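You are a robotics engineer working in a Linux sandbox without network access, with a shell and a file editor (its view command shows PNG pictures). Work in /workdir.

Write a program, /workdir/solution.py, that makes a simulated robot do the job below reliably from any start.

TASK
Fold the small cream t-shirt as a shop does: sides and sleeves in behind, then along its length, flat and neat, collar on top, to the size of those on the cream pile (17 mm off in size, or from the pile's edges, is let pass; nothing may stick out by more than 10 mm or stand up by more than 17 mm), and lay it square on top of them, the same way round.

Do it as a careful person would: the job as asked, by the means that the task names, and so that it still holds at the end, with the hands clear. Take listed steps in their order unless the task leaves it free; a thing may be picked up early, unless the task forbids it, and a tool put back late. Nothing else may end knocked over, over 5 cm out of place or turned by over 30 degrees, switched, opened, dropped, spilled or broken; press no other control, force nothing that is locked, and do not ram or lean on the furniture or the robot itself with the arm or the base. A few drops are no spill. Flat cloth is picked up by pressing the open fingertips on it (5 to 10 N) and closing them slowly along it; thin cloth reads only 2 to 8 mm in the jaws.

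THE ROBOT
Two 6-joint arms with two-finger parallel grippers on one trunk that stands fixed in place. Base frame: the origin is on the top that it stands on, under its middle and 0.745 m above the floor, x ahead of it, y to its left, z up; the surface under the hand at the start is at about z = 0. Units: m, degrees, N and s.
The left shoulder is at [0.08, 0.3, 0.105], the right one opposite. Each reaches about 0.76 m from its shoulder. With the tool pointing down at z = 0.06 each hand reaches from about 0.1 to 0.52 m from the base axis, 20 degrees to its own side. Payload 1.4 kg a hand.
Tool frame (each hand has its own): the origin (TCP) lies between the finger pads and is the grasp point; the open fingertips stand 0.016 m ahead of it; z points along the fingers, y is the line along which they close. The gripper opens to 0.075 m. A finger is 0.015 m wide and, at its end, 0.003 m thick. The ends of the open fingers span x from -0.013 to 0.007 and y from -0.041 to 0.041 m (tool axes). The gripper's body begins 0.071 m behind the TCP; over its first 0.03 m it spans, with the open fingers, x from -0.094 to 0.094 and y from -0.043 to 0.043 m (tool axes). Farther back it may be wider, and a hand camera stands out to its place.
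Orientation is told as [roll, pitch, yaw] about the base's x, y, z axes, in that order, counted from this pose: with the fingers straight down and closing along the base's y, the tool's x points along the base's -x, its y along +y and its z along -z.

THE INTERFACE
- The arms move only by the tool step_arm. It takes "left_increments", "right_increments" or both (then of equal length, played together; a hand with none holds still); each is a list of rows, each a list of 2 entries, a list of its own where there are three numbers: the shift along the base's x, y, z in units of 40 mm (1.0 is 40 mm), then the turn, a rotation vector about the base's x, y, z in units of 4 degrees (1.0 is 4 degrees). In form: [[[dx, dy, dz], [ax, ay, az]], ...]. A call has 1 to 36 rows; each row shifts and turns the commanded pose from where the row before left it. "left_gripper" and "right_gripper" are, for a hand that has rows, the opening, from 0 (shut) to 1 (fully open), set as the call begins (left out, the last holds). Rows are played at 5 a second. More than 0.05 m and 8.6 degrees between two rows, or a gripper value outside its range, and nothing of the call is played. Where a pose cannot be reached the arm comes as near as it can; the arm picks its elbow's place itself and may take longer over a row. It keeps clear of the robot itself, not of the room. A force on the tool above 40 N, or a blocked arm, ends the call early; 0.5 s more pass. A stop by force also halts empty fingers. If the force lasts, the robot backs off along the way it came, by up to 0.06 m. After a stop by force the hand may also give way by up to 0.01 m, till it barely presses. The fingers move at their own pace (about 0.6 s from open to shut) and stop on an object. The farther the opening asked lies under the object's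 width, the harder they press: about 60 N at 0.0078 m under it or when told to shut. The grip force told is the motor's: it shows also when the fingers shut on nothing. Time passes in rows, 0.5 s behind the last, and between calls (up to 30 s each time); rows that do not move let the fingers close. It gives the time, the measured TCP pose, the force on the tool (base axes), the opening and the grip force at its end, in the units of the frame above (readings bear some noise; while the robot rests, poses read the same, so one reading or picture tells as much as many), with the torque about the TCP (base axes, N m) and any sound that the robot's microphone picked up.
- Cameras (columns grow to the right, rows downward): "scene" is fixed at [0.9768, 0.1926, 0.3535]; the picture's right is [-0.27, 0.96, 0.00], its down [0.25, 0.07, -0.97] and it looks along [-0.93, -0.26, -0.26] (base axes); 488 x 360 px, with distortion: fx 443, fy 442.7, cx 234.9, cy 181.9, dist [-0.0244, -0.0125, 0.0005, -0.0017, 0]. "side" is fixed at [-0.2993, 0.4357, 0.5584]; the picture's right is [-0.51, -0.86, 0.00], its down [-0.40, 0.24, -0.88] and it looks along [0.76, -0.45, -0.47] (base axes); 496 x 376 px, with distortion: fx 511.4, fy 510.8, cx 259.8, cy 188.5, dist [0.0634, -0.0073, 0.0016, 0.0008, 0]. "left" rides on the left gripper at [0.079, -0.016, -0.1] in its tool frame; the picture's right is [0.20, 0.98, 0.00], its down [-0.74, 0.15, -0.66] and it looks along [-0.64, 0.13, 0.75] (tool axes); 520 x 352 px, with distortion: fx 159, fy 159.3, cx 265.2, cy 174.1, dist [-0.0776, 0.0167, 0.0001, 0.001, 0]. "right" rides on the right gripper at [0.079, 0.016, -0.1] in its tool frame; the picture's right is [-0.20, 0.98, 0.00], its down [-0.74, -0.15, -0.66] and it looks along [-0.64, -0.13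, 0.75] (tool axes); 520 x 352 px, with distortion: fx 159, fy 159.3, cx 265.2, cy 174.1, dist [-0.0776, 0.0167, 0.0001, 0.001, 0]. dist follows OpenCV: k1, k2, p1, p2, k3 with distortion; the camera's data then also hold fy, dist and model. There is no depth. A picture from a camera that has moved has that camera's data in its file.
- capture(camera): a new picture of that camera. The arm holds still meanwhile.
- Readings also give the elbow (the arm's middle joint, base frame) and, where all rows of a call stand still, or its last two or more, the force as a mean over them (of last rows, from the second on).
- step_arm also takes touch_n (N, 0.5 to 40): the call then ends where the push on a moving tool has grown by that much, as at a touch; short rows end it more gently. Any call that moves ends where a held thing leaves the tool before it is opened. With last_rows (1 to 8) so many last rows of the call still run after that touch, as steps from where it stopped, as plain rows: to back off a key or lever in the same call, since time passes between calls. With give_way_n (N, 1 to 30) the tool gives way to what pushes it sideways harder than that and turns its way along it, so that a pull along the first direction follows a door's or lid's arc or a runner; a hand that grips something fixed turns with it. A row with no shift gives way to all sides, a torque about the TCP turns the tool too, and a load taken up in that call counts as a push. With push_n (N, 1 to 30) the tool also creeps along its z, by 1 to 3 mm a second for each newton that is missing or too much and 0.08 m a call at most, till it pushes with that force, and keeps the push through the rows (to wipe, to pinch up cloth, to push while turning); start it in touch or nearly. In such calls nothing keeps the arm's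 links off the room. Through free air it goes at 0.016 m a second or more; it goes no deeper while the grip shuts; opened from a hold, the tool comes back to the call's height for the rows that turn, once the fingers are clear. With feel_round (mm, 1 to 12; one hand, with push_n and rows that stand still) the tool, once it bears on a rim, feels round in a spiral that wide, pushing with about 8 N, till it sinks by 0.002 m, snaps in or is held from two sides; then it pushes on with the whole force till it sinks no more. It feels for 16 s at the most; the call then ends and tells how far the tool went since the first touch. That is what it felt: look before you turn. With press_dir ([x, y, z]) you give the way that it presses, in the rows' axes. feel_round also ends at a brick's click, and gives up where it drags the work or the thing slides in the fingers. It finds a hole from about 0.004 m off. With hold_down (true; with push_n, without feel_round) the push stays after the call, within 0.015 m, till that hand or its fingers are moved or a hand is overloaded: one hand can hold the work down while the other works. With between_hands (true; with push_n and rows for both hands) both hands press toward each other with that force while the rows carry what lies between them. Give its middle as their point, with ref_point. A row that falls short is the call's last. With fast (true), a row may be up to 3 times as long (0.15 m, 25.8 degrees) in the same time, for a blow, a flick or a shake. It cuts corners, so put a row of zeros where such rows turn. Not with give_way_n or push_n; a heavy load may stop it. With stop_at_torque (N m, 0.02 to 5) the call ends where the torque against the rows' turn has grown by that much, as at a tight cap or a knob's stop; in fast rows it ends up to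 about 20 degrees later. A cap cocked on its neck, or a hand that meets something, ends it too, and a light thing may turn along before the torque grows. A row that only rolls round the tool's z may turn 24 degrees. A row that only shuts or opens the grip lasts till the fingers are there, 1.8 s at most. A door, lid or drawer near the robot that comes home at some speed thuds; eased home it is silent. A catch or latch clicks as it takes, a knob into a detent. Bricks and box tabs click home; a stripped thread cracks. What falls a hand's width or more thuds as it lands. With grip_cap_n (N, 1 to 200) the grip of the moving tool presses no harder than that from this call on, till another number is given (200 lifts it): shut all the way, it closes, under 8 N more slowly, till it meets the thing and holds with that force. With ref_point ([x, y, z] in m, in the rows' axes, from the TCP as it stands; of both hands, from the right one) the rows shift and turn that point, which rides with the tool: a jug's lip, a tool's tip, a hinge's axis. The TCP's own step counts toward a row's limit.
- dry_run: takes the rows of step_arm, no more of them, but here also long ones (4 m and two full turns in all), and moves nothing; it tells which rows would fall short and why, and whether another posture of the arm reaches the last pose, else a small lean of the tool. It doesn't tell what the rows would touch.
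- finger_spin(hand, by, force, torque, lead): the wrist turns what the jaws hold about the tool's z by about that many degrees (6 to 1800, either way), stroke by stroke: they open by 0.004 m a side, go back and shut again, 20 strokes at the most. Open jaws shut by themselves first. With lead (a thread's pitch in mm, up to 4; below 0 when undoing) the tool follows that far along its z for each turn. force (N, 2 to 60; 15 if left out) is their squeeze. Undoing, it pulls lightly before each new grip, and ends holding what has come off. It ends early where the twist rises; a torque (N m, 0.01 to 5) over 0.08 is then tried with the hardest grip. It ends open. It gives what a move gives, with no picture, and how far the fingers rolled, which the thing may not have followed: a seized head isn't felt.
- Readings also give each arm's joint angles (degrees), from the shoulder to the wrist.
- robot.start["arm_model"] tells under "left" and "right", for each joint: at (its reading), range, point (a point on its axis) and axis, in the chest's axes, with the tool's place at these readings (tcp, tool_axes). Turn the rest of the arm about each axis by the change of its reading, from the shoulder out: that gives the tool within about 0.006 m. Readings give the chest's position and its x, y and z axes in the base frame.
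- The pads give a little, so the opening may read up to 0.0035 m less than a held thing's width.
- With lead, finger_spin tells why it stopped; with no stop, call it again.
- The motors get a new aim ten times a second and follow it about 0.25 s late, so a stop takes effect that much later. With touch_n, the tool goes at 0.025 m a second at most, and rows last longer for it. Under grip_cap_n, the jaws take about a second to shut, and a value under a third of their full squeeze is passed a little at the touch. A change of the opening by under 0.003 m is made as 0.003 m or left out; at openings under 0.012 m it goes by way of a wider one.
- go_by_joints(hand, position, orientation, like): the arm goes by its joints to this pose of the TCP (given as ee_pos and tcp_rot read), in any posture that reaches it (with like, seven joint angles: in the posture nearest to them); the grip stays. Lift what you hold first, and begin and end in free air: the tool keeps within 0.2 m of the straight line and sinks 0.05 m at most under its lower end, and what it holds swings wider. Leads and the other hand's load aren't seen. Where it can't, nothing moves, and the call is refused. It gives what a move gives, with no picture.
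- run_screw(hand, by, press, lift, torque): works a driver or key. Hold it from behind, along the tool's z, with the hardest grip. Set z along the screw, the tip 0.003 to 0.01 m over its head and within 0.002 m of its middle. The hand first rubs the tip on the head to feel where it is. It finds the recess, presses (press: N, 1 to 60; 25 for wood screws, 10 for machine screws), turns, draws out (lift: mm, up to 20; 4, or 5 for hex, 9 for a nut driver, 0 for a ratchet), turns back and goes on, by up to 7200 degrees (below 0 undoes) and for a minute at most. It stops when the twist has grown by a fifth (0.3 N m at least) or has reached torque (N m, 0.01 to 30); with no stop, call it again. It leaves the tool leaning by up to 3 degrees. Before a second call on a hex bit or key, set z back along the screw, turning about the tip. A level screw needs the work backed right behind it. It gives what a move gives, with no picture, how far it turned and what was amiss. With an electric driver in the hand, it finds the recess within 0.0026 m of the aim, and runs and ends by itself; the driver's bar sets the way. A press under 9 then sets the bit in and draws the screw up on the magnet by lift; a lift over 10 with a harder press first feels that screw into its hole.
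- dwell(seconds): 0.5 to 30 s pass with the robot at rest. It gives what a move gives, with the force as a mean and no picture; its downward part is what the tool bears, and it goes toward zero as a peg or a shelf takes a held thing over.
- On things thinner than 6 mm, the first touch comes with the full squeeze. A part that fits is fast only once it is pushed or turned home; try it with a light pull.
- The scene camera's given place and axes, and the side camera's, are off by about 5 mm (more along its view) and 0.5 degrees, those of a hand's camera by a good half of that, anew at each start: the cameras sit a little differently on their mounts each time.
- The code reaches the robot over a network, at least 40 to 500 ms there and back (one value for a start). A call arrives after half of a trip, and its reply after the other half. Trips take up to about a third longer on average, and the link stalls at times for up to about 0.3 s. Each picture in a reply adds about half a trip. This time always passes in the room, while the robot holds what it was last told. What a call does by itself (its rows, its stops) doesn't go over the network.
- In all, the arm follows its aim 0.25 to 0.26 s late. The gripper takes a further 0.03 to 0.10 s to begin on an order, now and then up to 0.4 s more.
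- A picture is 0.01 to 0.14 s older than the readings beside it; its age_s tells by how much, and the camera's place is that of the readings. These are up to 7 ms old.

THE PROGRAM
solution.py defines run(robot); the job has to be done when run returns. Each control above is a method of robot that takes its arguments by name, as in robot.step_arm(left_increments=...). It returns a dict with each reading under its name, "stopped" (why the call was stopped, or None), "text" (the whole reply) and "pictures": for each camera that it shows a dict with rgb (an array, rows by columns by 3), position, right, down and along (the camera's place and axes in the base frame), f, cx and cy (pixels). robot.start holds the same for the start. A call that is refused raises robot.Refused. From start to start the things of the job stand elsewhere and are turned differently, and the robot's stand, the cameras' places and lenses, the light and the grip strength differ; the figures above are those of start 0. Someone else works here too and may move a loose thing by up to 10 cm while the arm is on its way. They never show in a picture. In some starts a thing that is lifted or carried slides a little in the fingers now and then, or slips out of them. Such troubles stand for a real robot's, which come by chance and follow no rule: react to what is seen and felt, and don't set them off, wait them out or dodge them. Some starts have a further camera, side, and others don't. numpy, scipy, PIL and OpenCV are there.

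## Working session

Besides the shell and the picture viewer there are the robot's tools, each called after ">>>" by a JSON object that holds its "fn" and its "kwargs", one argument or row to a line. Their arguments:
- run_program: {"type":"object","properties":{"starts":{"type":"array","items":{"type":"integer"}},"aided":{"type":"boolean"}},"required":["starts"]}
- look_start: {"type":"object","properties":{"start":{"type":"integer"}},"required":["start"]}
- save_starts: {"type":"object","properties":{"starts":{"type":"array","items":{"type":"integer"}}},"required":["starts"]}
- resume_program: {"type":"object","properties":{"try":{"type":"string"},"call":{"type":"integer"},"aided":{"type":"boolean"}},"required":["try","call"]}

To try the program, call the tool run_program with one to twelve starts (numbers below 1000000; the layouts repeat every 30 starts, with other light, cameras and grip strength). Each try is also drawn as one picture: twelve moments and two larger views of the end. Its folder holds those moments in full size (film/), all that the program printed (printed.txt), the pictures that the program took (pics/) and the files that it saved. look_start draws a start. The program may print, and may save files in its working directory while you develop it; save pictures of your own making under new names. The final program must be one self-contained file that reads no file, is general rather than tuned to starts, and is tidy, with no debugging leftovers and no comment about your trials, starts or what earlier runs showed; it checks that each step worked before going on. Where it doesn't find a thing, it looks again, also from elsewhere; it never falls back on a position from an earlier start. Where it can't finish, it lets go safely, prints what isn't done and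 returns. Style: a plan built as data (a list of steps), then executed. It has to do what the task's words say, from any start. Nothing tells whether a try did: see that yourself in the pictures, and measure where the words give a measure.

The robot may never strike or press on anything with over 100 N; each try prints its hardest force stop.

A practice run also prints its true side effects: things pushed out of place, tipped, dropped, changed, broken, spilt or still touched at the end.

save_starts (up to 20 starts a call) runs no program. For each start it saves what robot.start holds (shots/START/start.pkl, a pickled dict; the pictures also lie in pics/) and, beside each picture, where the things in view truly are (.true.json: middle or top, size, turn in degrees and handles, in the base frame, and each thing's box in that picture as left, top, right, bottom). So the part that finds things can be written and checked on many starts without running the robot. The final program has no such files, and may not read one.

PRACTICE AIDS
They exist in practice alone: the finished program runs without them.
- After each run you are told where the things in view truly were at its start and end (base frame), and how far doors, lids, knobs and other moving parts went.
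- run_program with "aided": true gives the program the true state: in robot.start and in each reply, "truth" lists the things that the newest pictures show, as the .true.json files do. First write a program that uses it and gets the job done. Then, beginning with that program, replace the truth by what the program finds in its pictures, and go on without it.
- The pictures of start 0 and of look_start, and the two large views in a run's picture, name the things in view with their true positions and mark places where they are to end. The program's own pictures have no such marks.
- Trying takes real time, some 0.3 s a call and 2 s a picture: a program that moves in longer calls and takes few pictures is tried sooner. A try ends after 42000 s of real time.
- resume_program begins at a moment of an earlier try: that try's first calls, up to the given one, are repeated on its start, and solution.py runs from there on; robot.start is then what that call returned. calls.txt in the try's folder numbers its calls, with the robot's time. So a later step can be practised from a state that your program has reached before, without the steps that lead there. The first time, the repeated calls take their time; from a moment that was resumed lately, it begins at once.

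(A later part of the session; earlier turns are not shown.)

```bash
cd /workdir && cut -c1-260 runs/008_start1/log.txt
```

```text
start 1 None
   truth {'centre': [0.431, -0.182, 0.002], 'own_corners': [[0.222, 0.012, 0.002], [0.181, -0.318, 0.002], [0.513, -0.446, 0.003], [0.576, 0.054, 0.003]], 'neck': [0.632, -0.207, 0.002]}
   truth {'centre': [0.364, 0.249, 0.031], 'yaw': -106.0}
   truth {'centre': [0.36, 0.242, 0.01], 'yaw': -109.0}
== find the shirt and the pile
t5.7 w3 n24 {'opening': 0.075} tips [361.2 247.7 192.8] [ 346.6 -137.   194.6] gap [75. 75.] F [0.3, -0.2, 0.2] [1.1, 0.6, 0.3] 
      miss [-0.9  0.3 -2.1] [-0.8 -2.5 -2.5] dq [0.3 0.3]
t16.1 w9 n37 {'opening': 0.075} tips [352.4 132.5 199.4] [ 366.5 -244.   196.6] gap [75. 75.] F [0.1, 0.4, -1.2] [0.6, 0.5, -0.7] 
      miss [ 5.1 -1.9  2.3] [4.5 3.4 1.8] dq [1.5 1.7]
   fit1 l [96.7] tip own [-404.5  313.8] z205.4 marks 0 shirt [ 632.8 -201.8  173.2]  pile [0. 0. 0. 0.]
   fit2 r [99.2] tip own [-41.9 293.1] z198.0 marks 0 shirt [ 623.9 -223.2  169.4]  pile [0. 0. 0. 0.]
   fit3 l [100.] tip own [-295.   307.3] z207.8 marks 0 shirt [ 618.1 -213.9  171.1]  pile [0. 0. 0. 0.]
   fit4 r [95.4] tip own [ 62.1 254.1] z193.0 marks 0 shirt [ 622.3 -209.   171.9]  pile [0. 0. 0. 0.]
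t21.5 w13 n11 {'opening': 0.075} tips [326.9 274.7 132.7] [ 415.1 -174.2   88.1] gap [75. 75.] F [0.2, 0.5, 0.6] [0.1, 0.7, 0.5] 
      miss [-4.4  1.9 -2.7] [-4.5 -2.8  0.5] dq [1.1 0.7]
   fit5 l [100. 100.] tip own [-445.   366.4] z135.8 marks 0 shirt [ 631.3 -214.   171.6]  pile [378.4 245.8 161.7  -0.9]
   fit6 r [91.6 19.2] tip own [ -5.2 209.8] z88.0 marks 0 shirt [ 631.3 -214.   171.6]  pile [378.4 245.8 161.7  -0.9]
== fold the side next to the pile in behind
t30.4 w18 n30 {'opening': 0.045} tips [242.5 -64.5  57.3] [ 607.5 -109.5   57.8] gap [45. 45.] F [-1.9, 3.1, -0.1] [-1.7, 0.5, -0.2] 
      miss [-1.1  3.1  4.3] [1.7 3.7 4.8] dq [1.2 2. ]
   fit7 l [83.2] tip own [-95.9 417.7] z56.8 marks 0 shirt [ 634.3 -217.3  171.8]  pile [378.8 243.5 162.1  -1.6]
   fit8 r [94.5] tip own [-81.5  32.9] z57.3 marks 0 shirt [ 641.4 -209.1  173.1]  pile [376.1 246.2 163.4  -1.7]
t33.7 w20 n5  tips [251.8 -74.7  27.7] [ 610.3 -113.    19.7] gap [45. 45.] F [0.1, 0.6, 0.6] [2.3, 0.6, 0.8] 
      miss [ 1.8 -1.7 -0.3] [-2.9 -4.  -8.3] dq [0.3 0.6]
   fit9 l [84.1] tip own [-84.5 403. ] z28.4 marks 0 shirt [ 641.5 -208.6  173.1]  pile [375.6 246.5 163.6  -1.7]
   fit10 r [91.5] tip own [-90.2  42.6] z20.7 marks 1 shirt [ 641.8 -208.2  173.1]  pile [376.1 247.1 163.5  -1.7]
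t36.8 w24 n4  tips [249.3 -72.8  10.9] [ 615.6 -107.8   19.2] gap [45. 45.] F [0.8, -0.5, 0.7] [-3.3, -1.9, -1.1] 
      miss [-1.  -0.7 -0.1] [2.  0.3 8.2] dq [0.4 1.1]
   fit11 l [92.8] tip own [-85.4 406.9] z11.6 marks 0 shirt [ 642.1 -207.9  173.1]  pile [376.2 247.3 163.6  -1.7]
   fit12 r [93.6] tip own [-96.3  37.6] z19.8 marks 0 shirt [ 642.1 -207.9  173.1]  pile [376.2 247.3 163.6  -1.7]
t39.3 w27 n5  tips [248.3 -74.3  11.7] [ 616.4 -108.3   20.7] gap [45. 45.] F [-0.3, 0.2, 0.4] [1.0, 0.7, 0.7] CUT elbow: [0.2721, -0.21, 0.2651]/left joints allow a turn about the tool's z of: [10.0, -60.0]/right joints allow a turn about the tool's z of: [80
      miss [-2.3 -2.3  0.7] [ 2.5 -0.5  9.7] dq [0.8 1.7]
   fit13 l [91.6] tip own [-84.6 407.4] z12.1 marks 0 shirt [ 642.2 -207.7  173.1]  pile [376.1 247.4 163.7  -1.6]
   fit14 r [91.5] tip own [-95.7  37.5] z20.2 marks 0 shirt [ 642.4 -207.5  173.2]  pile [376.2 247.7 163.7  -1.6]
t42.6 w31 n5  tips [251.1 -72.8  14.2] [ 609.8 -104.5   20.2] gap [45. 45.] F [-0.2, 0.9, 1.0] [-3.2, -1.5, 0.1] 
      miss [ 0.2 -1.1  3.2] [-4.4  2.9  9.1] dq [1.1 2.5]
   fit15 l [96.4] tip own [-86.6 405. ] z14.6 marks 0 shirt [ 642.4 -207.3  173.2]  pile [376.1 247.8 163.7  -1.6]
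   fit16 r [89.8] tip own [-98.7  44.9] z20.2 marks 1 shirt [ 642.4 -207.2  173.2]  pile [376.1 247.9 163.7  -1.6]
t46.1 w37 n5  tips [251.  -70.5   8.4] [ 613.3 -105.     9. ] gap [45. 45.] F [-0.4, 0.3, 0.0] [-2.9, -1.5, -1.2] 
      miss [ 0.2  0.9 -2.6] [-0.8  2.2 -2.1] dq [0.6 0.4]
   fit17 l [90.6] tip own [-88.9 405.6] z8.6 marks 0 shirt [ 642.4 -207.2  173.1]  pile [376.1 248.  163.7  -1.6]
   fit18 r [93.3] tip own [-98.5  41.1] z8.9 marks 0 shirt [ 642.2 -207.3  173.1]  pile [376.1 248.  163.7  -1.6]
t49.9 w58 n8 {'push_n': 7.0, 'press_dir': [0, 0, -1]} tips [250.6 -71.2   5.5] [ 618.2 -102.8    5.7] gap [45. 45.] F [1.2, -0.7, 7.6] [-1.3, 0.0, 7.9] 
   fit19 l [86.7] tip own [-88.  405.7] z6.2 marks 0 shirt [ 642.2 -207.3  173.1]  pile [376.1 247.9 163.7  -1.6]
   fit20 r [86.4] tip own [-100.5   35.8] z5.4 marks 0 shirt [ 642.1 -207.3  173.1]  pile [375.9 247.9 163.7  -1.6]
t54.4 w89 n6 {'push_n': 7.0, 'press_dir': [0, 0, -1], 'opening': 0.0} tips [250.1 -70.5   6.1] [ 621.3 -103.2    6. ] gap [2.9 3.4] F [-0.2, 0.8, 8.2] [-1.6, -0.3, 8.1] 
t55.7 w99 n3  tips [250.  -70.6   7. ] [ 616.7 -104.4    7.1] gap [2.9 3.4] F [-0.3, 2.2, 1.6] [-3.6, -1.1, -0.6] CUT t_elbow: [0.2781, -0.206, 0.2551]/left joints allow a turn about the tool's z of: [0.0, -70.0]/right joints allow a turn about the tool's z of
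t59.1 w120 n12  tips [ 237.8 -184.2  110.4] [ 592.7 -273.2  159.9] gap [2.9 3.4] F [0.4, -1.5, 0.2] [0.6, 0.6, -0.5] 
      miss [ 1.8  1.2 -7.4] [ -4.9  -0.9 -13. ] dq [0.6 1.1]
   truth held {'centre': [0.431, -0.249, 0.054], 'corners': [[0.645, -0.254, 0.032], [0.212, -0.158, 0.097], [0.195, -0.296, 0.002], [0.526, -0.424, 0.001]], 'top_z': 0.172, 'own_corners': [[0.215, -0.167, 0.065], [0.195, -0.296, 0.002], [0.526, -0.424, 0.001]
t65.4 w155 n21  tips [267.5  63.8  17.3] [632.2  59.3  23.9] gap [2.9 3.4] F [1.9, -1.2, -0.2] [-3.2, -2.3, 0.9] 
      miss [ 0.8 -0.7  2.3] [-5.4 -4.   8.8] dq [1.2 6.8]
   truth held {'centre': [0.462, -0.038, 0.006], 'corners': [[0.662, 0.052, 0.026], [0.234, 0.081, 0.01], [0.227, -0.167, 0.011], [0.568, -0.263, 0.006]], 'top_z': 0.043, 'own_corners': [[0.234, 0.046, 0.002], [0.227, -0.167, 0.011], [0.568, -0.263, 0.006], [0
t68.6 w178 n3 {'opening': 0.028} tips [262.4  66.1  18.1] [637.   62.6  28.2] gap [27.8 28.3] F [0.9, -1.1, 0.8] [-1.5, -2.4, -0.3] 
t70.9 w188 n7  tips [272.8  79.3  96.6] [612.5  63.7  81.9] gap [27.8 28.3] F [-0.3, -0.6, -1.8] [0.6, 0.6, -1.3] 
      miss [ 2.9 -3.1  0.1] [  5.   -1.5 -11.6] dq [0.9 1.4]
   truth gone {'centre': [0.468, -0.036, 0.005], 'corners': [[0.573, -0.262, 0.005], [0.649, 0.093, 0.005], [0.246, 0.092, 0.023], [0.232, -0.163, 0.012]], 'top_z': 0.025, 'own_corners': [[0.244, 0.047, 0.002], [0.232, -0.163, 0.012], [0.573, -0.262, 0.005], [
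t76.7 w191 n18 {'opening': 0.075} tips [458.7 115.9 141.1] [ 443.7 -135.9  140.7] gap [74.6 74.8] F [-2.8, 0.1, -1.1] [2.0, 0.2, -0.3] 
      miss [-2.   1.6  2.9] [-4.6 -0.3  1.6] dq [0.7 1.1]
   fit27 l [97.1] tip own [-125.1  228.2] z141.2 marks 3 shirt [680.7 -16.3 178.9] [  1.8 -10.8  -6.5   5.1   0.    0.    0.  103.3  90.2  -5.4] pile [373.8 245.6 163.3  -1.4]
   fit28 r [98.6] tip own [123.5 234.1] z141.0 marks 4 shirt [679.2 -18.6 178.1] [  0.5 -23.9 -39.5   3.5   0.    0.    0.  104.9  86.3  -4.4] pile [373.1 247.1 163.5  -1.5]
   truth fold {'centre': [0.468, -0.036, 0.005], 'corners': [[0.573, -0.262, 0.005], [0.649, 0.093, 0.005], [0.246, 0.092, 0.023], [0.232, -0.163, 0.012]], 'top_z': 0.025, 'own_corners': [[0.244, 0.047, 0.002], [0.232, -0.163, 0.012], [0.573, -0.262, 0.005], [
== fold the other side in behind
t90.5 w202 n44 {'opening': 0.045} tips [273.4 -90.1  52.9] [ 642.1 -111.3   64.4] gap [44.6 44.8] F [0.8, 0.0, 1.7] [-3.3, -0.4, -0.5] 
      miss [ 1.2  1.4 -0.1] [ 2.3  0.8 11.4] dq [0.5 6.7]
   fit31 l [95.8] tip own [ 87.4 398.3] z44.0 marks 0 shirt [678.6 -18.4 178.2] [  2.1 -20.1 -37.5   2.8   0.    0.    0.  103.9  91.3  -5.2] pile [375.6 246.9 163.2  -1.1]
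   fit32 r [85.4] tip own [93.2 29.7] z65.8 marks 0 shirt [677.9 -19.2 178.1] [  0.9 -24.2 -45.6   3.    0.    0.    0.  105.5  91.1  -5.7] pile [375.4 247.1 163.2  -1.2]
t94.0 w205 n6  tips [271.8 -91.4  28. ] [ 636.8 -114.5   22.3] gap [44.6 44.8] F [0.3, 0.0, 0.3] [0.8, -0.2, 1.2] 
      miss [ 1.   0.7 -0. ] [-2.1 -2.  -5.7] dq [0.5 0.6]
   fit33 l [95.7] tip own [ 87.4 404.3] z27.2 marks 0 shirt [678.1 -19.5 178.1] [  1.  -22.9 -44.3   2.7   0.    0.    0.  105.4  92.4  -6.1] pile [376.2 246.8 163.1  -1.2]
   fit34 r [78.6] tip own [95.9 36.8] z23.3 marks 0 shirt [677.5 -19.7 178.1] [  0.9 -23.5 -47.5   2.8   0.    0.    0.  105.4  92.3  -6.1] pile [376.  246.8 163.1  -1.2]
t97.1 w209 n4  tips [267.6 -93.5  10.6] [ 640.4 -112.3   14.4] gap [44.6 44.8] F [-0.4, 1.2, 0.7] [-2.4, -1.3, -0.4] 
      miss [-2.6 -1.  -0.4] [2.  0.6 3.4] dq [0.4 0.4]
   fit35 l [82.5] tip own [ 87.5 407.4] z10.2 marks 0 shirt [677.5 -19.5 178.2] [  1.1 -22.8 -46.    2.7   0.    0.    0.  105.3  92.7  -6.1] pile [376.  246.8 163.1  -1.3]
   fit36 r [84.2] tip own [93.6 33.3] z14.3 marks 0 shirt [677.1 -19.5 178.2] [  0.9 -22.9 -47.9   2.8   0.    0.    0.  105.2  92.7  -6.1] pile [375.9 246.7 163.1  -1.3]
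t101.0 w220 n8 {'push_n': 7.0, 'press_dir': [0, 0, -1]} tips [269.9 -96.   -2.6] [ 651.  -108.5    8.5] gap [44.6 44.8] F [-0.8, 0.1, 5.8] [1.5, -0.6, 6.0] 
   fit37 l [88.2] tip own [ 89.6 405.3] z-1.8 marks 0 shirt [677.1 -19.4 178.2] [  1.  -22.7 -45.4   2.7   0.    0.    0.  105.   93.1  -6.1] pile [375.9 246.7 163.1  -1.3]
   fit38 r [86.1] tip own [90.5 23.1] z7.9 marks 0 shirt [677.  -19.3 178.3] [  0.9 -23.2 -48.8   2.7   0.    0.    0.  104.8  93.1  -6. ] pile [375.8 246.7 163.1  -1.4]
t109.2 w277 n6 {'push_n': 7.0, 'press_dir': [0, 0, -1], 'opening': 0.0} tips [273.7 -98.9  -2.4] [ 655.5 -108.     7.8] gap [2.9 4.4] F [-0.8, 1.2, 8.0] [0.6, 0.2, 8.4] 
t111.1 w292 n3  tips [269.  -92.5  -1.1] [ 646.1 -110.6   17.7] gap [2.9 3.4] F [-0.4, 0.9, 0.5] [-4.6, -1.8, -1.6] 
t113.4 w311 n12  tips [268.1 -28.3  54.7] [649.9 -12.6  80.5] gap [2.9 3.2] F [0.8, -1.1, 0.9] [1.4, 0.9, -1.0] CUT ght_elbow: [0.2789, -0.1781, 0.232]/left joints allow a turn about the tool's z of: [0.0, 0.0]/right joints allow a turn about the tool's z of: 
      miss [ -3.8 -46.9 -63.2] [ -6.  -72.8 -92.2] dq [10.5  8.9]
   truth held {'centre': [0.471, 0.001, 0.021], 'corners': [[0.654, 0.077, 0.009], [0.251, 0.086, 0.018], [0.242, -0.043, 0.004], [0.595, -0.113, 0.001]], 'top_z': 0.093, 'own_corners': [[0.248, 0.048, 0.002], [0.242, -0.043, 0.004], [0.595, -0.113, 0.001], [0
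t115.7 w333 n9  tips [267.5 -26.6  54.7] [650.6 -13.   83.1] gap [2.9 3.2] F [0.7, 0.3, -1.4] [1.0, 1.0, 0.3] CUT ]/right_elbow: [0.28, -0.18, 0.233]/left joints allow a turn about the tool's z of: [0.0, 0.0]/right joints allow a turn about the tool's z of: [8
      miss [-1.2 69.5 39.7] [-0.4 96.3 68.1] dq [23.9 23.2]
   truth held {'centre': [0.471, 0.002, 0.023], 'corners': [[0.654, 0.077, 0.009], [0.251, 0.086, 0.018], [0.243, -0.043, 0.005], [0.597, -0.106, 0.001]], 'top_z': 0.101, 'own_corners': [[0.248, 0.048, 0.002], [0.243, -0.043, 0.005], [0.597, -0.106, 0.001], [0
t118.5 w356 n3 {'opening': 0.028} tips [266.3 -23.9  55.3] [650.6 -13.8  88.9] gap [27.8 28.2] F [-0.4, 1.4, -0.5] [-1.4, 0.0, -0.3] 
t119.9 w357 n7  tips [266.2 -27.4  65.9] [646.7 -16.2 128.5] gap [27.8 28.2] F [-0.4, 1.4, -1.1] [0.2, -1.3, -0.4] CUT ght_elbow: [0.271, -0.1871, 0.2521]/left joints allow a turn about the tool's z of: [0.0, 0.0]/right joints allow a turn about the tool's z o
      miss [  7.9   7.6 -68.3] [ 24.5  12.4 -27.9] dq [12.7  5.5]
   truth gone {'centre': [0.473, 0.005, 0.009], 'corners': [[0.654, 0.077, 0.009], [0.251, 0.085, 0.018], [0.248, -0.055, 0.003], [0.588, -0.123, 0.002]], 'top_z': 0.037, 'own_corners': [[0.249, 0.047, 0.002], [0.248, -0.043, 0.002], [0.597, -0.114, 0.001], [0
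t132.3 w365 n45 {'opening': 0.075} tips [463.3  92.  131.9] [ 449.6 -162.2  135.4] gap [75.  74.5] F [-3.0, 0.2, -1.5] [1.9, 0.3, 1.3] 
      miss [-2.2 -0.6 -5.8] [-3.  -4.9 -3.7] dq [2.  1.2]
   fit45 l [80.3] tip own [-116.7  216. ] z133.6 marks 0 shirt [673.6 -35.2 176.9] [  0.7   4.3  -6.5   6.   90.8  89.    0.  107.3  92.5  -2.5] pile [376.3 245.7 163.2  -1.3]
   fit46 r [33.3] tip own [139.8 217. ] z133.8 marks 0 shirt [673.6 -35.2 176.9] [  0.7   4.3  -6.5   6.   90.8  89.    0.  107.3  92.5  -2.5] pile [376.3 245.7 163.2  -1.3]
   truth fold {'centre': [0.473, 0.005, 0.009], 'corners': [[0.654, 0.077, 0.009], [0.251, 0.085, 0.018], [0.248, -0.055, 0.003], [0.588, -0.123, 0.002]], 'top_z': 0.037, 'own_corners': [[0.249, 0.047, 0.002], [0.248, -0.043, 0.002], [0.597, -0.114, 0.001], [0
== look at the pile again
t140.9 w372 n26 {'opening': 0.075} tips [479.4 289.8 228.3] [444.1 140.4 246.1] gap [75.  74.5] F [-0.2, -0.4, -0.4] [-0.3, -0.2, -1.2] CUT  by 0.009 m and 3.0 degrees)/left joints allow a turn about the tool's z of: [20.0, -40.0]/right joints allow a turn abo
      miss [ 3.9 -2.6 -6.2] [ 11.2 -11.3  11.6] dq [ 1.2 12.4]
t142.8 w373 n5 {'opening': 0.075} tips [473.5 292.6 233.1] [431.9 145.2 216.2] gap [75.  74.5] F [1.4, 0.7, 1.5] [1.4, 1.5, 1.5] 
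      miss [-2.   0.2 -1.3] [ -1.   -6.6 -18.4] dq [0.7 1.5]
   fit49 l [100.] tip own [-316.1  217.3] z233.4 marks 0 shirt [673.5 -35.5 176.9] [  0.6   4.3  -6.7   6.   90.8  89.    0.  107.3  92.6  -2.5] pile [376.1 246.  164.3  -1.2]
   fit50 r [86.7] tip own [-162.8  250.7] z213.2 marks 0 shirt [672.7 -35.2 176.9] [  0.7   4.4  -6.9   6.   90.8  89.    0.  107.3  92.6  -2.5] pile [375.5 247.3 164.3  -1.3]
t146.6 w376 n7 {'opening': 0.075} tips [413.6 311.3 152.5] [369.5 165.6 148. ] gap [75.  74.5] F [2.2, -0.5, 1.2] [0.9, 0.8, 1.0] 
      miss [-0.5 -0.5  1.8] [-2.1 -0.2 -0.8] dq [0.3 0.8]
   fit51 l [100.] tip own [-330.8  278.1] z152.8 marks 0 shirt [672.6 -35.4 176.8] [  0.9   4.5  -6.2   6.   90.8  89.    0.  107.2  92.6  -2.5] pile [375.4 247.7 164.6  -1.6]
   fit52 r [79.7] tip own [-178.9  313.7] z149.9 marks 0 shirt [671.7 -35.  176.8] [  0.8   4.6  -7.1   6.   90.8  89.    0.  107.2  92.6  -2.5] pile [374.8 249.  164.6  -2.3]
== fold the shirt along its length on to the pile
t151.6 w380 n11 {'opening': 0.05} tips [451.9  54.7  63.7] [443.  -93.9  61.7] gap [50.  49.4] F [-2.9, 1.7, -1.1] [2.1, 0.7, 0.7] 
      miss [ 2.5 -0.1  5.7] [-0.2 -1.8  3.7] dq [0.7 0.6]
   fit53 l [79.1] tip own [-77.6 223.3] z63.2 marks 0 shirt [670.8 -36.  176.3] [  1.4   1.8  -1.    6.   90.4  85.1  -0.6 107.3  91.4  -2.9] pile [374.8 249.4 164.6  -2.4]
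   fit54 r [27.4] tip own [ 71.8 223.4] z61.0 marks 0 shirt [670.8 -36.  176.3] [  1.4   1.8  -1.    6.   90.4  85.1  -0.6 107.3  91.4  -2.9] pile [374.8 249.4 164.6  -2.4]
t154.8 w383 n5  tips [446.1  56.1  31.2] [442.5 -86.6  36.2] gap [50.  49.4] F [-0.3, -0.1, 0.7] [0.0, -0.4, 0.4] 
      miss [-3.2  1.3 -1.8] [0.8 1.6 3.2] dq [0.7 0.4]
   fit55 l [84.] tip own [-75. 230.] z30.6 marks 0 shirt [670.8 -35.3 176.4] [  0.9  -0.3   1.6   6.   90.4  85.   -0.6 107.3  92.5  -3.2] pile [374.8 249.2 164.6  -2.5]
   fit56 r [28.7] tip own [ 65.9 224.6] z35.8 marks 0 shirt [670.8 -35.3 176.4] [  0.9  -0.3   1.6   6.   90.4  85.   -0.6 107.3  92.5  -3.2] pile [374.8 249.2 164.6  -2.5]
t158.0 w390 n4  tips [449.1  54.4  16.5] [441.4 -87.1  20.1] gap [50.  49.4] F [0.3, -0.5, 1.5] [0.5, -0.7, 0.0] 
      miss [-0.2 -1.   0.5] [-0.3  0.6  4.1] dq [0.2 0.9]
   fit57 l [85.1] tip own [-74.5 227.1] z16.0 marks 0 shirt [671.  -35.  176.4] [  0.6  -1.8   4.2   6.   90.4  84.8  -0.7 107.1  93.2  -3.4] pile [374.8 249.1 164.6  -2.5]
   fit58 r [29.5] tip own [ 66.9 225.8] z19.8 marks 0 shirt [671.  -35.  176.4] [  0.6  -1.8   4.2   6.   90.4  84.8  -0.7 107.1  93.2  -3.4] pile [374.8 249.1 164.6  -2.5]
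t161.9 w417 n8 {'push_n': 7.0, 'press_dir': [0, 0, -1]} tips [449.   53.2   2.3] [441.9 -87.1   2.8] gap [50.  49.4] F [-1.0, 0.5, 5.6] [0.7, -1.0, 7.6] 
   fit59 l [84.1] tip own [-73.6 227. ] z2.0 marks 0 shirt [671.1 -34.8 176.4] [  0.4  -2.6   3.8   6.   90.4  84.9  -0.7 107.3  93.7  -4. ] pile [374.7 249.1 164.6  -2.5]
   fit60 r [41.5] tip own [ 66.9 225.8] z2.4 marks 0 shirt [671.1 -34.8 176.4] [  0.4  -2.6   3.8   6.   90.4  84.9  -0.7 107.3  93.7  -4. ] pile [374.7 249.1 164.6  -2.5]
t166.4 w467 n6 {'push_n': 7.0, 'press_dir': [0, 0, -1], 'opening': 0.0} tips [454.8  49.2   1.8] [435.9 -86.9   2.1] gap [6.5 0. ] F [-0.5, 0.6, 7.5] [-1.9, 0.3, 6.9] 
t167.9 w485 n3  tips [451.7  52.8   3.6] [436.7 -86.9   9.2] gap [6.5 0. ] F [-1.3, 0.1, 0.3] [-0.7, -0.5, -0.6] 
t171.7 w524 n14  tips [439.7  63.9 228. ] [443.  -81.1 237.5] gap [6.4 0. ] F [-0.4, -0.1, -2.7] [-0.1, 0.9, -1.0] 
      miss [-6.4  4.8 -5.6] [ 3.  -0.1  3.8] dq [2.2 2.5]
   truth held {'centre': [0.429, 0.042, 0.133], 'corners': [[0.485, -0.005, 0.046], [0.484, 0.113, 0.046], [0.34, 0.074, 0.069], [0.392, -0.027, 0.198]], 'top_z': 0.246, 'own_corners': [[0.43, 0.071, 0.055], [0.383, 0.02, 0.047], [0.399, -0.013, 0.04], [0.416,
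t176.9 w562 n16  tips [517.4 279.7 269.1] [482.9 145.3 275.8] gap [6.2 0. ] F [-2.2, -0.3, -3.3] [0.7, -0.1, 0.6] 
      miss [-2.2 -1.7  1.1] [ 0.5 -0.9  7.8] dq [1.  1.8]
   truth held {'centre': [0.506, 0.265, 0.165], 'corners': [[0.565, 0.225, 0.074], [0.566, 0.35, 0.093], [0.423, 0.299, 0.095], [0.467, 0.188, 0.218]], 'top_z': 0.28, 'own_corners': [[0.511, 0.307, 0.093], [0.464, 0.244, 0.071], [0.482, 0.201, 0.065], [0.501, 
t183.2 w619 n21  tips [312.8 338.3  65.3] [262.4 205.6  56.1] gap [6.2 0. ] F [1.9, -1.1, 0.2] [-0.7, -0.3, 0.6] 
      miss [ 8.6 -2.9  5.9] [-4.5 -0.4 -3.4] dq [1.6 1.4]
   truth held {'centre': [0.385, 0.304, 0.054], 'corners': [[0.474, 0.39, 0.001], [0.295, 0.364, 0.052], [0.305, 0.221, 0.055], [0.454, 0.186, 0.048]], 'top_z': 0.093, 'own_corners': [[0.44, 0.335, 0.017], [0.412, 0.276, 0.043], [0.453, 0.208, 0.043], [0.437, 
t186.4 w653 n3 {'opening': 0.028} tips [311.8 342.   64.2] [265.2 204.6  55.2] gap [28.2 28. ] F [1.6, 0.6, 0.5] [0.4, -0.3, 0.5] 
t188.9 w667 n7  tips [304.6 340.1 143.8] [242.8 195.  118.7] gap [28.3 28. ] F [-0.2, -0.4, -1.1] [-0.5, 1.0, -1.4] 
      miss [-3.4 -2.5  0.3] [ 1.7  3.  -9.8] dq [1.3 1.7]
   truth gone {'centre': [0.386, 0.304, 0.054], 'corners': [[0.454, 0.186, 0.048], [0.474, 0.39, 0.001], [0.293, 0.363, 0.049], [0.306, 0.221, 0.055]], 'top_z': 0.093, 'own_corners': [[0.44, 0.335, 0.017], [0.412, 0.276, 0.043], [0.453, 0.208, 0.043], [0.438, 
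== check the result
t196.2 w672 n25 {'opening': 0.075} tips [325.8 269.7 134.3] [316.4  -3.   72.6] gap [74.8 74.3] F [1.0, 1.1, 0.9] [-0.3, 1.6, 0.2] 
      miss [-0.7  0.8 -1.2] [-3.2 -2.9  3.5] dq [0.5 2. ]
   truth end {'centre': [0.386, 0.304, 0.054], 'corners': [[0.454, 0.186, 0.048], [0.474, 0.39, 0.001], [0.293, 0.363, 0.049], [0.306, 0.221, 0.055]], 'top_z': 0.093, 'own_corners': [[0.44, 0.335, 0.017], [0.412, 0.276, 0.043], [0.453, 0.208, 0.043], [0.438, 0
```

```bash
cd /workdir && cat sheet.py && python sheet.py v/a.jpg 4 480 $(ls runs/008_start1/s*_{held,gone,fold,end}_side.jpg | sort)
```

```text
import sys,glob,cv2,numpy as np,os
# usage: sheet.py out cols width files...
out,cols,w=sys.argv[1],int(sys.argv[2]),int(sys.argv[3]); ims=[]
for f in sys.argv[4:]:
    im=cv2.imread(f); h=int(w*0.72)
    s=min(w/im.shape[1],h/im.shape[0]); im=cv2.resize(im,None,fx=s,fy=s,interpolation=cv2.INTER_CUBIC if s>1 else cv2.INTER_AREA)
    m=np.percentile(im,99); im=np.clip((im/max(m,1))**0.8*250,0,255).astype(np.uint8)
    c=np.zeros((h,w,3),np.uint8); c[:im.shape[0],:im.shape[1]]=im[:h,:w]
    cv2.putText(c,f.split('/')[-3][-8:]+' '+os.path.basename(f)[:-4] if f.count('/')>1 else f,(4,16),0,0.5,(0,255,255),1); ims.append(c)
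while len(ims)%cols: ims.append(np.zeros_like(ims[0]))
cv2.imwrite(out,np.vstack([np.hstack(ims[i:i+cols]) for i in range(0,len(ims),cols)]),[1,88])
```

View /workdir/v/a.jpg

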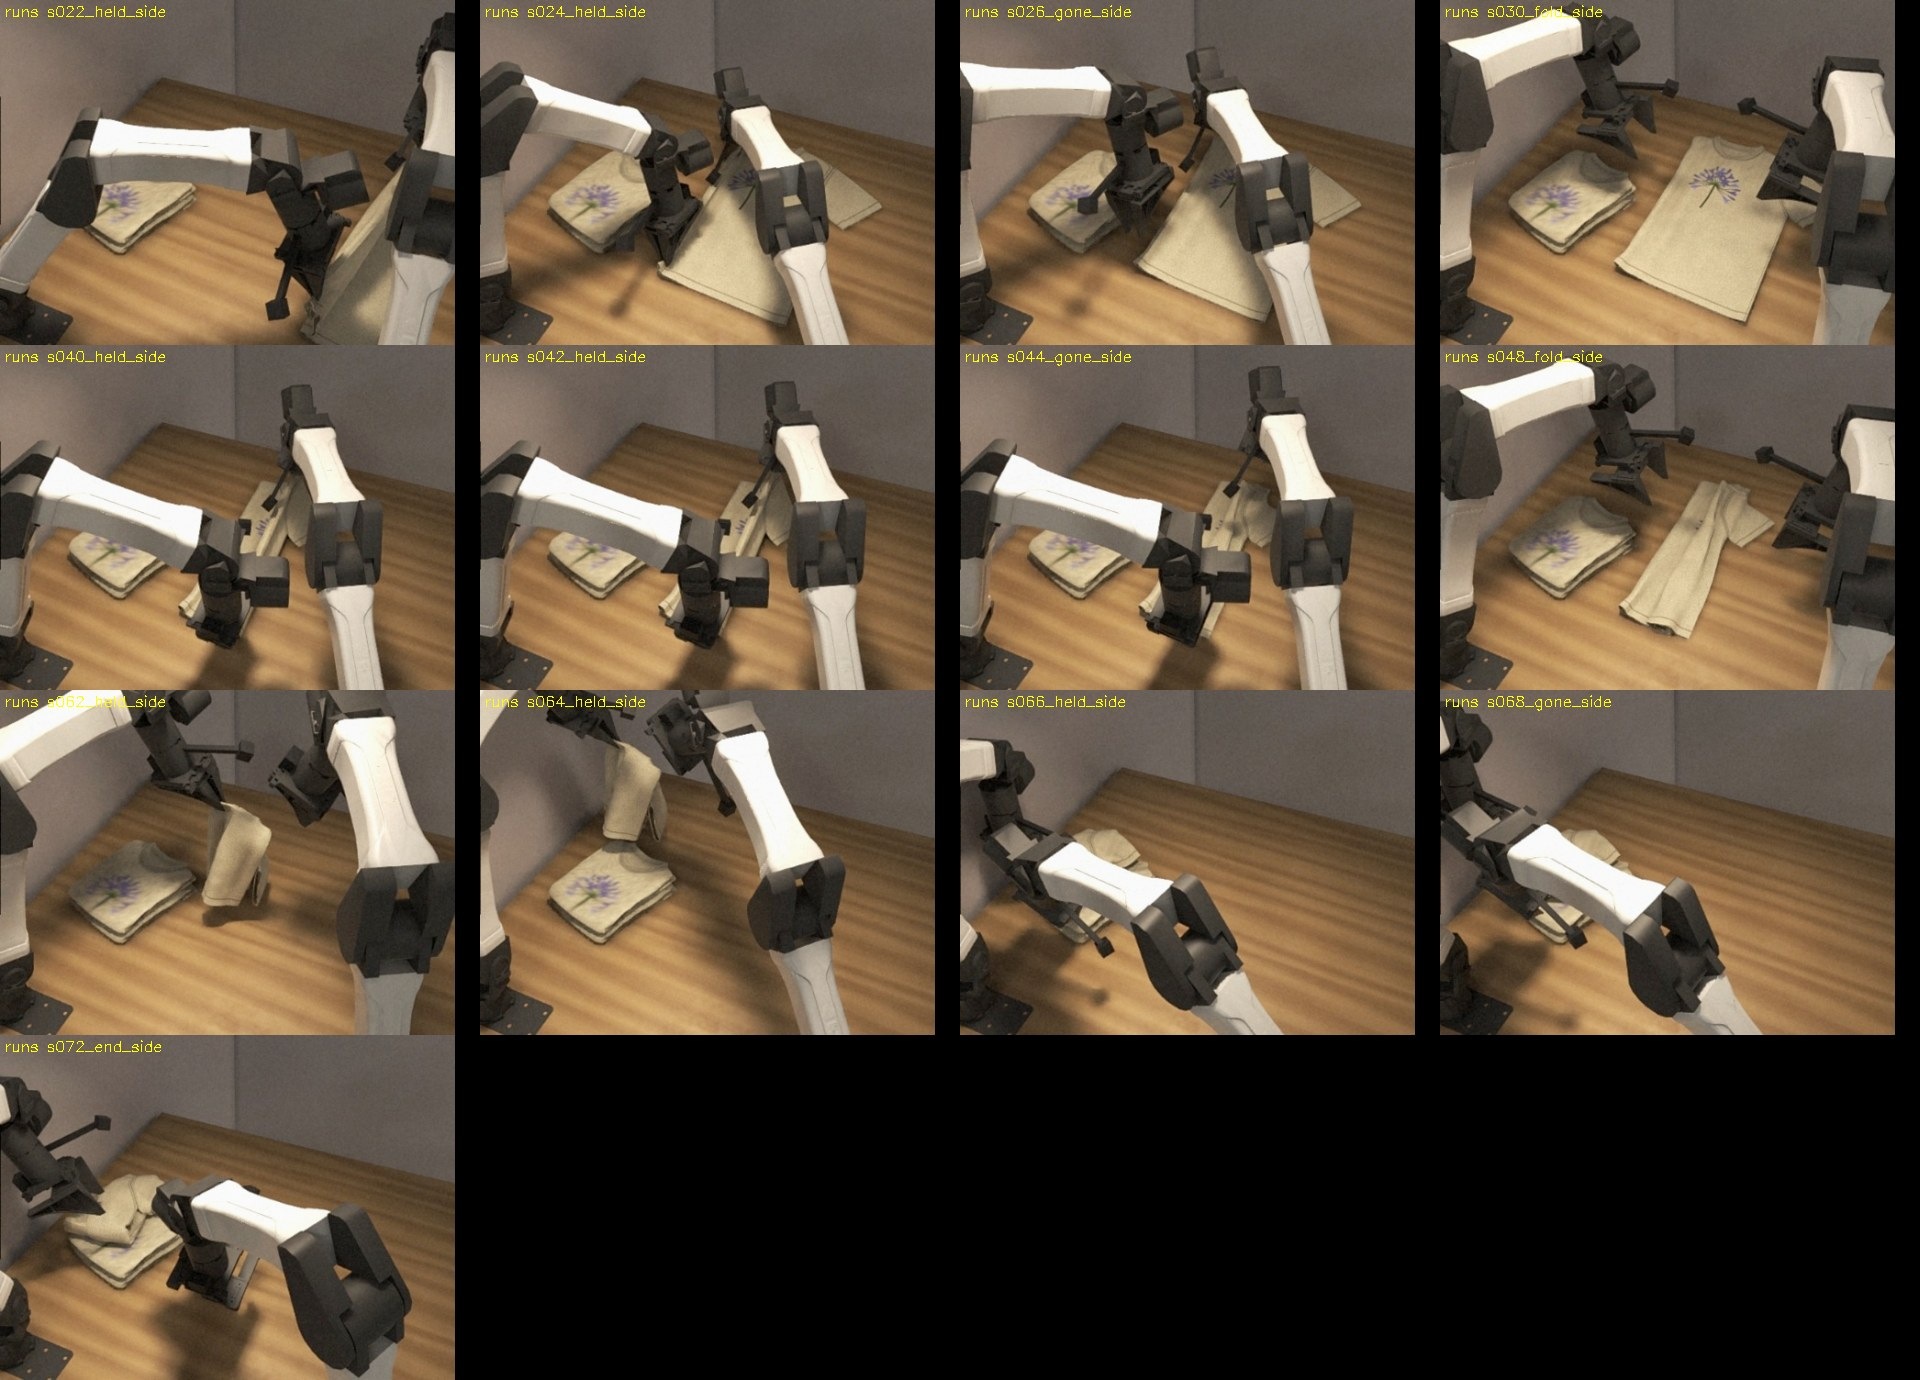

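```bash
cd /workdir && sed -n 1,200p runs/008_start1/calls.txt | cut -c1-260 | sed -n 60,100p; grep -n "CUT" runs/008_start9/log.txt | cut -c1-200
```

```text
60 101.3 s capture
61 101.9 s capture
62 109.2 s step_arm
63 111.1 s step_arm
64 113.4 s step_arm
65 113.8 s capture
66 114.4 s capture
67 115.7 s step_arm
68 116.1 s capture
69 116.6 s capture
70 118.5 s step_arm
71 119.9 s step_arm
72 120.3 s capture
73 120.9 s capture
74 129.4 s step_arm
75 132.3 s step_arm
76 132.7 s capture
77 133.3 s capture
78 134.1 s capture
79 134.6 s capture
80 140.9 s step_arm
81 142.8 s step_arm
82 143.2 s capture
83 143.9 s capture
84 146.6 s step_arm
85 147.0 s capture
86 147.5 s capture
87 151.6 s step_arm
88 151.9 s capture
89 152.5 s capture
90 154.8 s step_arm
91 155.2 s capture
92 155.8 s capture
93 158.0 s step_arm
94 158.4 s capture
95 159.0 s capture
96 161.9 s step_arm
97 162.3 s capture
98 162.9 s capture
99 166.4 s step_arm
100 167.9 s step_arm
52:t72.3 w170 n43 {'opening': 0.045} tips [251.6 -33.   69.3] [ 543.2 -104.8   77.9] gap [44.7 44.7] F [-1.3, 0.9, -0.2] [-2.6, -1.3, 0.1] CUT short by 0.005 m and 2.0 degrees)/left joints allow a tur
74:t89.9 w285 n12  tips [215.4  26.2 113.7] [575.2  52.3 143.5] gap [2.9 3.1] F [-0.4, 1.2, -0.3] [0.6, 0.8, 0.1] CUT  short by 0.019 m and 3.0 degrees)/left joints allow a turn about the tool's z of:
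```

```bash
cd /workdir && python sheet.py v/a.jpg 4 480 $(ls runs/008_start9/s*_{held,gone,fold,end}_side.jpg | sort); grep -v "fit\|truth" runs/008_start9/log.txt | cut -c1-180
```

```text
start 9 None
== find the shirt and the pile
t5.5 w3 n24 {'opening': 0.075} tips [361.3 247.1 192.9] [ 346.5 -135.3  194.4] gap [74.9 74.9] F [2.1, -0.3, 1.9] [2.6, 0.5, 0.8] 
      miss [-0.8 -0.3 -1.9] [-1.  -0.8 -2.7] dq [0.4 0.6]
t14.4 w8 n37 {'opening': 0.075} tips [351.8 133.7 200.4] [ 366.1 -245.3  196.4] gap [74.9 74.9] F [0.3, -0.4, -1.5] [0.3, -0.1, -1.4] 
      miss [ 4.3 -0.7  3.4] [4.  2.  1.6] dq [1.3 1.9]
t20.5 w12 n21 {'opening': 0.075} tips [362.4 264.8 121.7] [ 378.  -136.2   88.1] gap [74.9 74.9] F [-1.9, -1.0, -0.7] [-0.4, -0.3, 1.0] 
      miss [-4.   0.5 -0.4] [-3.4 -1.6  0.4] dq [1.6 0.5]
== fold the side next to the pile in behind
t27.9 w16 n30 {'opening': 0.045} tips [194.8 -31.6  48. ] [560.1 -60.4  57.3] gap [45. 45.] F [0.5, -1.7, 0.3] [-0.8, -0.2, -0.2] 
      miss [-0.  3. -5.] [1.  0.6 4.3] dq [0.8 8. ]
t29.8 w18 n5  tips [196.9 -35.6  31.2] [559.3 -57.7  28.5] gap [45. 45.] F [-0.7, -0.1, 1.2] [1.1, -0.1, 0.7] 
      miss [ 0.4 -0.9  3.2] [-1.5  0.1  0.5] dq [0.8 1.2]
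t31.6 w21 n4  tips [196.5 -34.7  11. ] [562.3 -56.3  11.4] gap [45. 45.] F [-0.2, -0.6, 1.3] [0.1, 0.0, 1.2] 
      miss [-0.5 -0.3  0. ] [0.8 0.8 0.4] dq [0.1 0.6]
t34.1 w31 n8 {'push_n': 7.0, 'press_dir': [0, 0, -1]} tips [196.6 -34.8   5.6] [562.4 -56.2   6. ] gap [45. 45.] F [-1.5, 0.4, 8.8] [1.6, 1.0, 7.5] 
t41.0 w78 n6 {'push_n': 7.0, 'press_dir': [0, 0, -1], 'opening': 0.0} tips [199.6 -37.6   6.4] [563.8 -55.6   5.7] gap [3.4 3.9] F [-0.1, 0.5, 8.3] [-3.3, -0.8, 8.4] 
t42.1 w87 n3  tips [198.2 -32.1  14.6] [561.3 -56.2  15.8] gap [3.4 3.9] F [0.0, -1.3, -0.8] [-2.0, -1.0, 0.2] 
t45.1 w114 n12  tips [ 187.2 -145.7  120.4] [ 543.6 -224.9  161.8] gap [3.4 3.9] F [-0.1, 2.5, -1.2] [1.3, 0.9, 0.4] 
      miss [0.2 3.6 2.5] [ -4.7   0.4 -11. ] dq [1.5 1. ]
t49.7 w144 n19  tips [205.6  73.   14.3] [573.9  75.2  26.3] gap [3.4 3.9] F [1.0, -2.1, 1.2] [-2.1, -1.9, -0.2] 
      miss [-0.7 -1.2 -0.7] [ 0.5  0.4 11.3] dq [0.4 4.4]
t51.2 w151 n3 {'opening': 0.028} tips [204.   77.   12.7] [577.2  76.6  28.9] gap [27.6 27.8] F [0.5, -1.9, 0.0] [-1.8, -2.2, -0.3] 
t53.2 w158 n7  tips [203.9  85.8  93.6] [551.2  80.8  82.6] gap [27.6 27.8] F [-0.9, 0.5, -1.0] [2.7, 3.3, 0.5] 
      miss [ 0.5 -4.9  1.4] [  3.1  -2.6 -12.9] dq [0.8 1.9]
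t63.6 w164 n45 {'opening': 0.075} tips [393.  128.8 138.2] [ 385.8 -124.   141.4] gap [74.9 74.9] F [-2.8, 0.7, -0.1] [1.7, 0.3, 0.7] 
      miss [-1.9  1.6 -0.9] [-2.8 -0.9  2.3] dq [0.9 1.4]
== fold the other side in behind
t72.3 w170 n43 {'opening': 0.045} tips [251.6 -33.   69.3] [ 543.2 -104.8   77.9] gap [44.7 44.7] F [-1.3, 0.9, -0.2] [-2.6, -1.3, 0.1] CUT short by 0.005 m and 2.0 degrees)/left j
      miss [39.5 48.3 16.3] [-32.3  -6.1  24.9] dq [35.8 15.8]
t74.7 w171 n9 {'opening': 0.045} tips [211.7 -78.2  48. ] [576.7 -96.5  56.7] gap [44.7 44.7] F [-0.5, 1.7, -1.0] [-1.1, -1.1, -0.4] 
      miss [-0.3  3.1 -5. ] [1.2 2.2 3.7] dq [1.3 1.6]
t76.6 w173 n5  tips [210.3 -81.2  28.5] [576.4 -98.9  29.8] gap [44.7 44.7] F [-0.6, -1.1, 0.8] [-2.6, -0.4, -0.1] 
      miss [-1.1 -0.4  0.5] [ 2.1 -0.1  1.8] dq [0.3 1.1]
t78.4 w178 n4  tips [211.3 -79.4  10.6] [571.  -99.7   6.4] gap [44.7 44.7] F [-0.7, -0.3, 1.3] [-3.3, -1.7, 4.0] 
      miss [-0.   1.1 -0.4] [-2.6 -0.6 -4.6] dq [0.8 1. ]
t80.9 w197 n8 {'push_n': 7.0, 'press_dir': [0, 0, -1]} tips [210.8 -79.4   3.1] [572.6 -98.9   7.4] gap [44.7 44.7] F [-2.1, 0.5, 8.9] [1.2, 1.0, 8.2] 
t84.6 w238 n6 {'push_n': 7.0, 'press_dir': [0, 0, -1], 'opening': 0.0} tips [213.5 -83.    3.1] [576.9 -95.7   8. ] gap [3.1 3.4] F [-1.1, 0.1, 8.8] [-0.6, 1.7, 8.7] 
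t85.8 w250 n3  tips [211.1 -77.7   8.2] [572.2 -97.2  19.6] gap [3.1 3.1] F [-0.5, 0.9, -0.7] [-3.1, -0.5, -0.3] 
t88.7 w275 n12  tips [213.4  35.8 121.3] [571.3  65.6 151.3] gap [2.9 3.1] F [-0.4, -1.7, -0.2] [-0.8, -0.4, -1.2] 
      miss [-0.5  1.   3.4] [ -6.1  -5.3 -21.4] dq [0.9 2.2]
t89.9 w285 n12  tips [215.4  26.2 113.7] [575.2  52.3 143.5] gap [2.9 3.1] F [-0.4, 1.2, -0.3] [0.6, 0.8, 0.1] CUT  short by 0.019 m and 3.0 degrees)/left joints allow a turn about
      miss [  4.7 106.1  98.7] [  2.7 150.8 128.5] dq [31.5 23.5]
t91.4 w296 n3 {'opening': 0.028} tips [215.7  24.3 114.9] [574.7  52.8 143.4] gap [27.8 28.1] F [-1.0, 1.6, -0.9] [0.5, 1.7, 0.2] 
t93.4 w299 n7  tips [215.5   9.8 193.2] [548.3  38.3 237.4] gap [27.8 28.1] F [1.3, -0.6, -1.1] [-0.9, -0.8, -0.1] 
      miss [ 0.  -2.9 -0.9] [ 1.3  3.7 26.8] dq [0.6 8.3]
t103.8 w306 n45 {'opening': 0.075} tips [398.  105.5 140.8] [ 389.6 -145.2  129.7] gap [74.9 74.9] F [-2.9, 1.4, -1.6] [1.9, 0.4, 1.1] 
      miss [ 0.2 -1.7  1.7] [-0.7 -2.  -9.4] dq [1.2 1.4]
== look at the pile again
t113.9 w313 n39 {'opening': 0.075} tips [356.4 345.4 235.8] [382.5 219.6 247.7] gap [74.9 74.9] F [0.6, -0.8, -1.2] [-1.0, -0.5, -0.4] 
      miss [-1.9  0.4  0.4] [ 0.8  3.8 12.3] dq [ 0.8 11.1]
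t116.3 w315 n8 {'opening': 0.075} tips [291.1 333.9 152.2] [315.8 198.2 130.2] gap [74.9 74.9] F [0.6, 0.2, 1.6] [2.2, 3.2, 1.0] 
      miss [ 0.1  0.3 -1.3] [ -0.6  -3.3 -19.5] dq [0.2 2.8]
== fold the shirt along its length on to the pile
t120.0 w318 n12 {'opening': 0.05} tips [390.   58.9  60.5] [389.4 -72.7  63.5] gap [49.9 49.9] F [-1.6, 0.7, -0.9] [2.8, 1.8, -0.5] 
      miss [ 1.2 -0.8  2.5] [-0.1 -1.   5.4] dq [0.5 0.6]
t122.3 w329 n7  tips [386.4  64.4  24.7] [384.3 -36.1  38.4] gap [49.9 49.9] F [2.0, -0.1, -0.4] [0.1, -0.4, 1.0] 
      miss [-1.3  5.2 -8.3] [-0.6 -2.4  5.4] dq [0.9 1.3]
t124.1 w344 n4  tips [388.   67.1  13.7] [384.8 -26.2  24.1] gap [49.9 50.2] F [1.5, 0.9, -2.2] [-0.2, -3.7, 3.3] 
      miss [-0.3  7.8 -2.3] [-0.8  5.3  8.1] dq [1.3 1.7]
t126.6 w367 n8 {'push_n': 7.0, 'press_dir': [0, 0, -1]} tips [388.4  65.9   1. ] [385.3 -24.9  14.4] gap [49.9 49.9] F [0.4, 2.7, 5.3] [0.7, -4.3, 5.7] 
t130.2 w404 n6 {'push_n': 7.0, 'press_dir': [0, 0, -1], 'opening': 0.0} tips [389.1  63.5  -1.6] [396.9 -25.5  12.7] gap [3.6 0. ] F [0.4, 4.2, 7.4] [0.1, -6.1, 5.9] 
t131.3 w416 n3  tips [383.9  65.8   3.1] [388.6 -28.4  14.3] gap [3.6 0. ] F [-1.0, 1.2, -2.3] [-0.3, -2.3, 2.4] 
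t134.7 w451 n14  tips [381.3  65.6 230.2] [384.6 -23.5 231.5] gap [3.6 0. ] F [-0.2, -0.2, -1.5] [-1.1, -0.5, -0.8] 
      miss [-2.2 -8.1 -3.3] [-0.8 -6.1 -2.2] dq [1.4 2. ]
t139.2 w491 n19  tips [412.3 330.2 264.2] [422.8 244.9 273.6] gap [3.4 0. ] F [1.3, 0.4, 1.1] [0.1, -0.7, -0.7] 
      miss [-3.3 -3.2 -2.1] [-5.7  1.6  7.6] dq [1.1 2.6]
t144.1 w546 n21  tips [195.4 317.2  62.7] [220.  203.1  57.5] gap [3.4 0. ] F [-0.9, 5.1, -0.2] [2.6, -2.9, 2.9] 
      miss [ 1.1 16.3  5. ] [12.2 -7.6 -0.2] dq [4.7 1.4]
t145.7 w562 n3 {'opening': 0.028} tips [192.1 315.9  60.2] [220.3 202.9  57.2] gap [27.8 27.8] F [-2.1, 4.8, -1.5] [3.2, -2.2, 3.3] 
t147.6 w579 n7  tips [184.4 310.7 140.2] [204.6 186.9 117.7] gap [27.6 28.1] F [-0.4, 1.3, -1.4] [-0.1, 0.0, -0.4] 
      miss [  7.6 -11.3   1.6] [ -5.1   8.2 -12. ] dq [3.5 1.6]
== check the result
t152.3 w583 n19 {'opening': 0.075} tips [230.1 251.  137.6] [230.   -1.2  73.8] gap [74.6 74.9] F [-0.6, -0.8, 0.5] [-0.2, 1.9, 0.5] 
      miss [-2.2 -2.1 -0.8] [-7.3 -1.1  4.7] dq [0.9 3.6]
```

```bash
cd /workdir && grep "CUT" runs/008_start{1,9}/log.txt | sed 's/.*CUT//' ; python sheet.py v/a.jpg 3 640 runs/008_start9/s03[3-6]* runs/008_start1/s039* runs/008_start1/s040*
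```

```text
 elbow: [0.2721, -0.21, 0.2651]/left joints allow a turn about the tool's z of: [10.0, -60.0]/right joints allow a turn about the tool's z of: [80.0, -10.0]/chest position: [0.0002, 0.0001, 0.1051]/chest axes: [[1.0, 0.0, 0.0], [0.0, 1.0, 0.0], [0.0, 0.0, 1.0]]
 t_elbow: [0.2781, -0.206, 0.2551]/left joints allow a turn about the tool's z of: [0.0, -70.0]/right joints allow a turn about the tool's z of: [80.0, 0.0]/chest position: [0.0002, 0.0001, 0.1051]/chest axes: [[1.0, 0.0, 0.0], [0.0, 1.0, 0.0], [0.0, 0.0, 1.0]]
 ght_elbow: [0.2789, -0.1781, 0.232]/left joints allow a turn about the tool's z of: [0.0, 0.0]/right joints allow a turn about the tool's z of: [80.0, 0.0]/chest position: [0.0002, 0.0001, 0.1051]/chest axes: [[1.0, 0.0, 0.0], [0.0, 1.0, 0.0], [0.0, 0.0, 1.0]]
 ]/right_elbow: [0.28, -0.18, 0.233]/left joints allow a turn about the tool's z of: [0.0, 0.0]/right joints allow a turn about the tool's z of: [80.0, 0.0]/chest position: [0.0002, 0.0001, 0.1051]/chest axes: [[1.0, 0.0, 0.0], [0.0, 1.0, 0.0], [0.0, 0.0, 1.0]]
 ght_elbow: [0.271, -0.1871, 0.2521]/left joints allow a turn about the tool's z of: [0.0, 0.0]/right joints allow a turn about the tool's z of: [80.0, 0.0]/chest position: [0.0002, 0.0001, 0.1051]/chest axes: [[1.0, 0.0, 0.0], [0.0, 1.0, 0.0], [0.0, 0.0, 1.0]]
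  by 0.009 m and 3.0 degrees)/left joints allow a turn about the tool's z of: [20.0, -40.0]/right joints allow a turn about the tool's z of: [130.0, -110.0]/chest position: [0.0002, 0.0001, 0.1051]/chest axes: [[1.0, 0.0, 0.0], [0.0, 1.0, 0.0], [0.0, 0.0, 1.0]]
 short by 0.005 m and 2.0 degrees)/left joints allow a turn about the tool's z of: [40.0, 0.0]/right joints allow a turn about the tool's z of: [80.0, 0.0]/chest position: [0.0001, -0.0002, 0.1049]/chest axes: [[1.0, 0.0, 0.0], [0.0, 1.0, 0.0], [0.0, 0.0, 1.0]]
  short by 0.019 m and 3.0 degrees)/left joints allow a turn about the tool's z of: [0.0, 0.0]/right joints allow a turn about the tool's z of: [80.0, 0.0]/chest position: [0.0001, -0.0002, 0.1049]/chest axes: [[1.0, 0.0, 0.0], [0.0, 1.0, 0.0], [0.0, 0.0, 1.0]]
```

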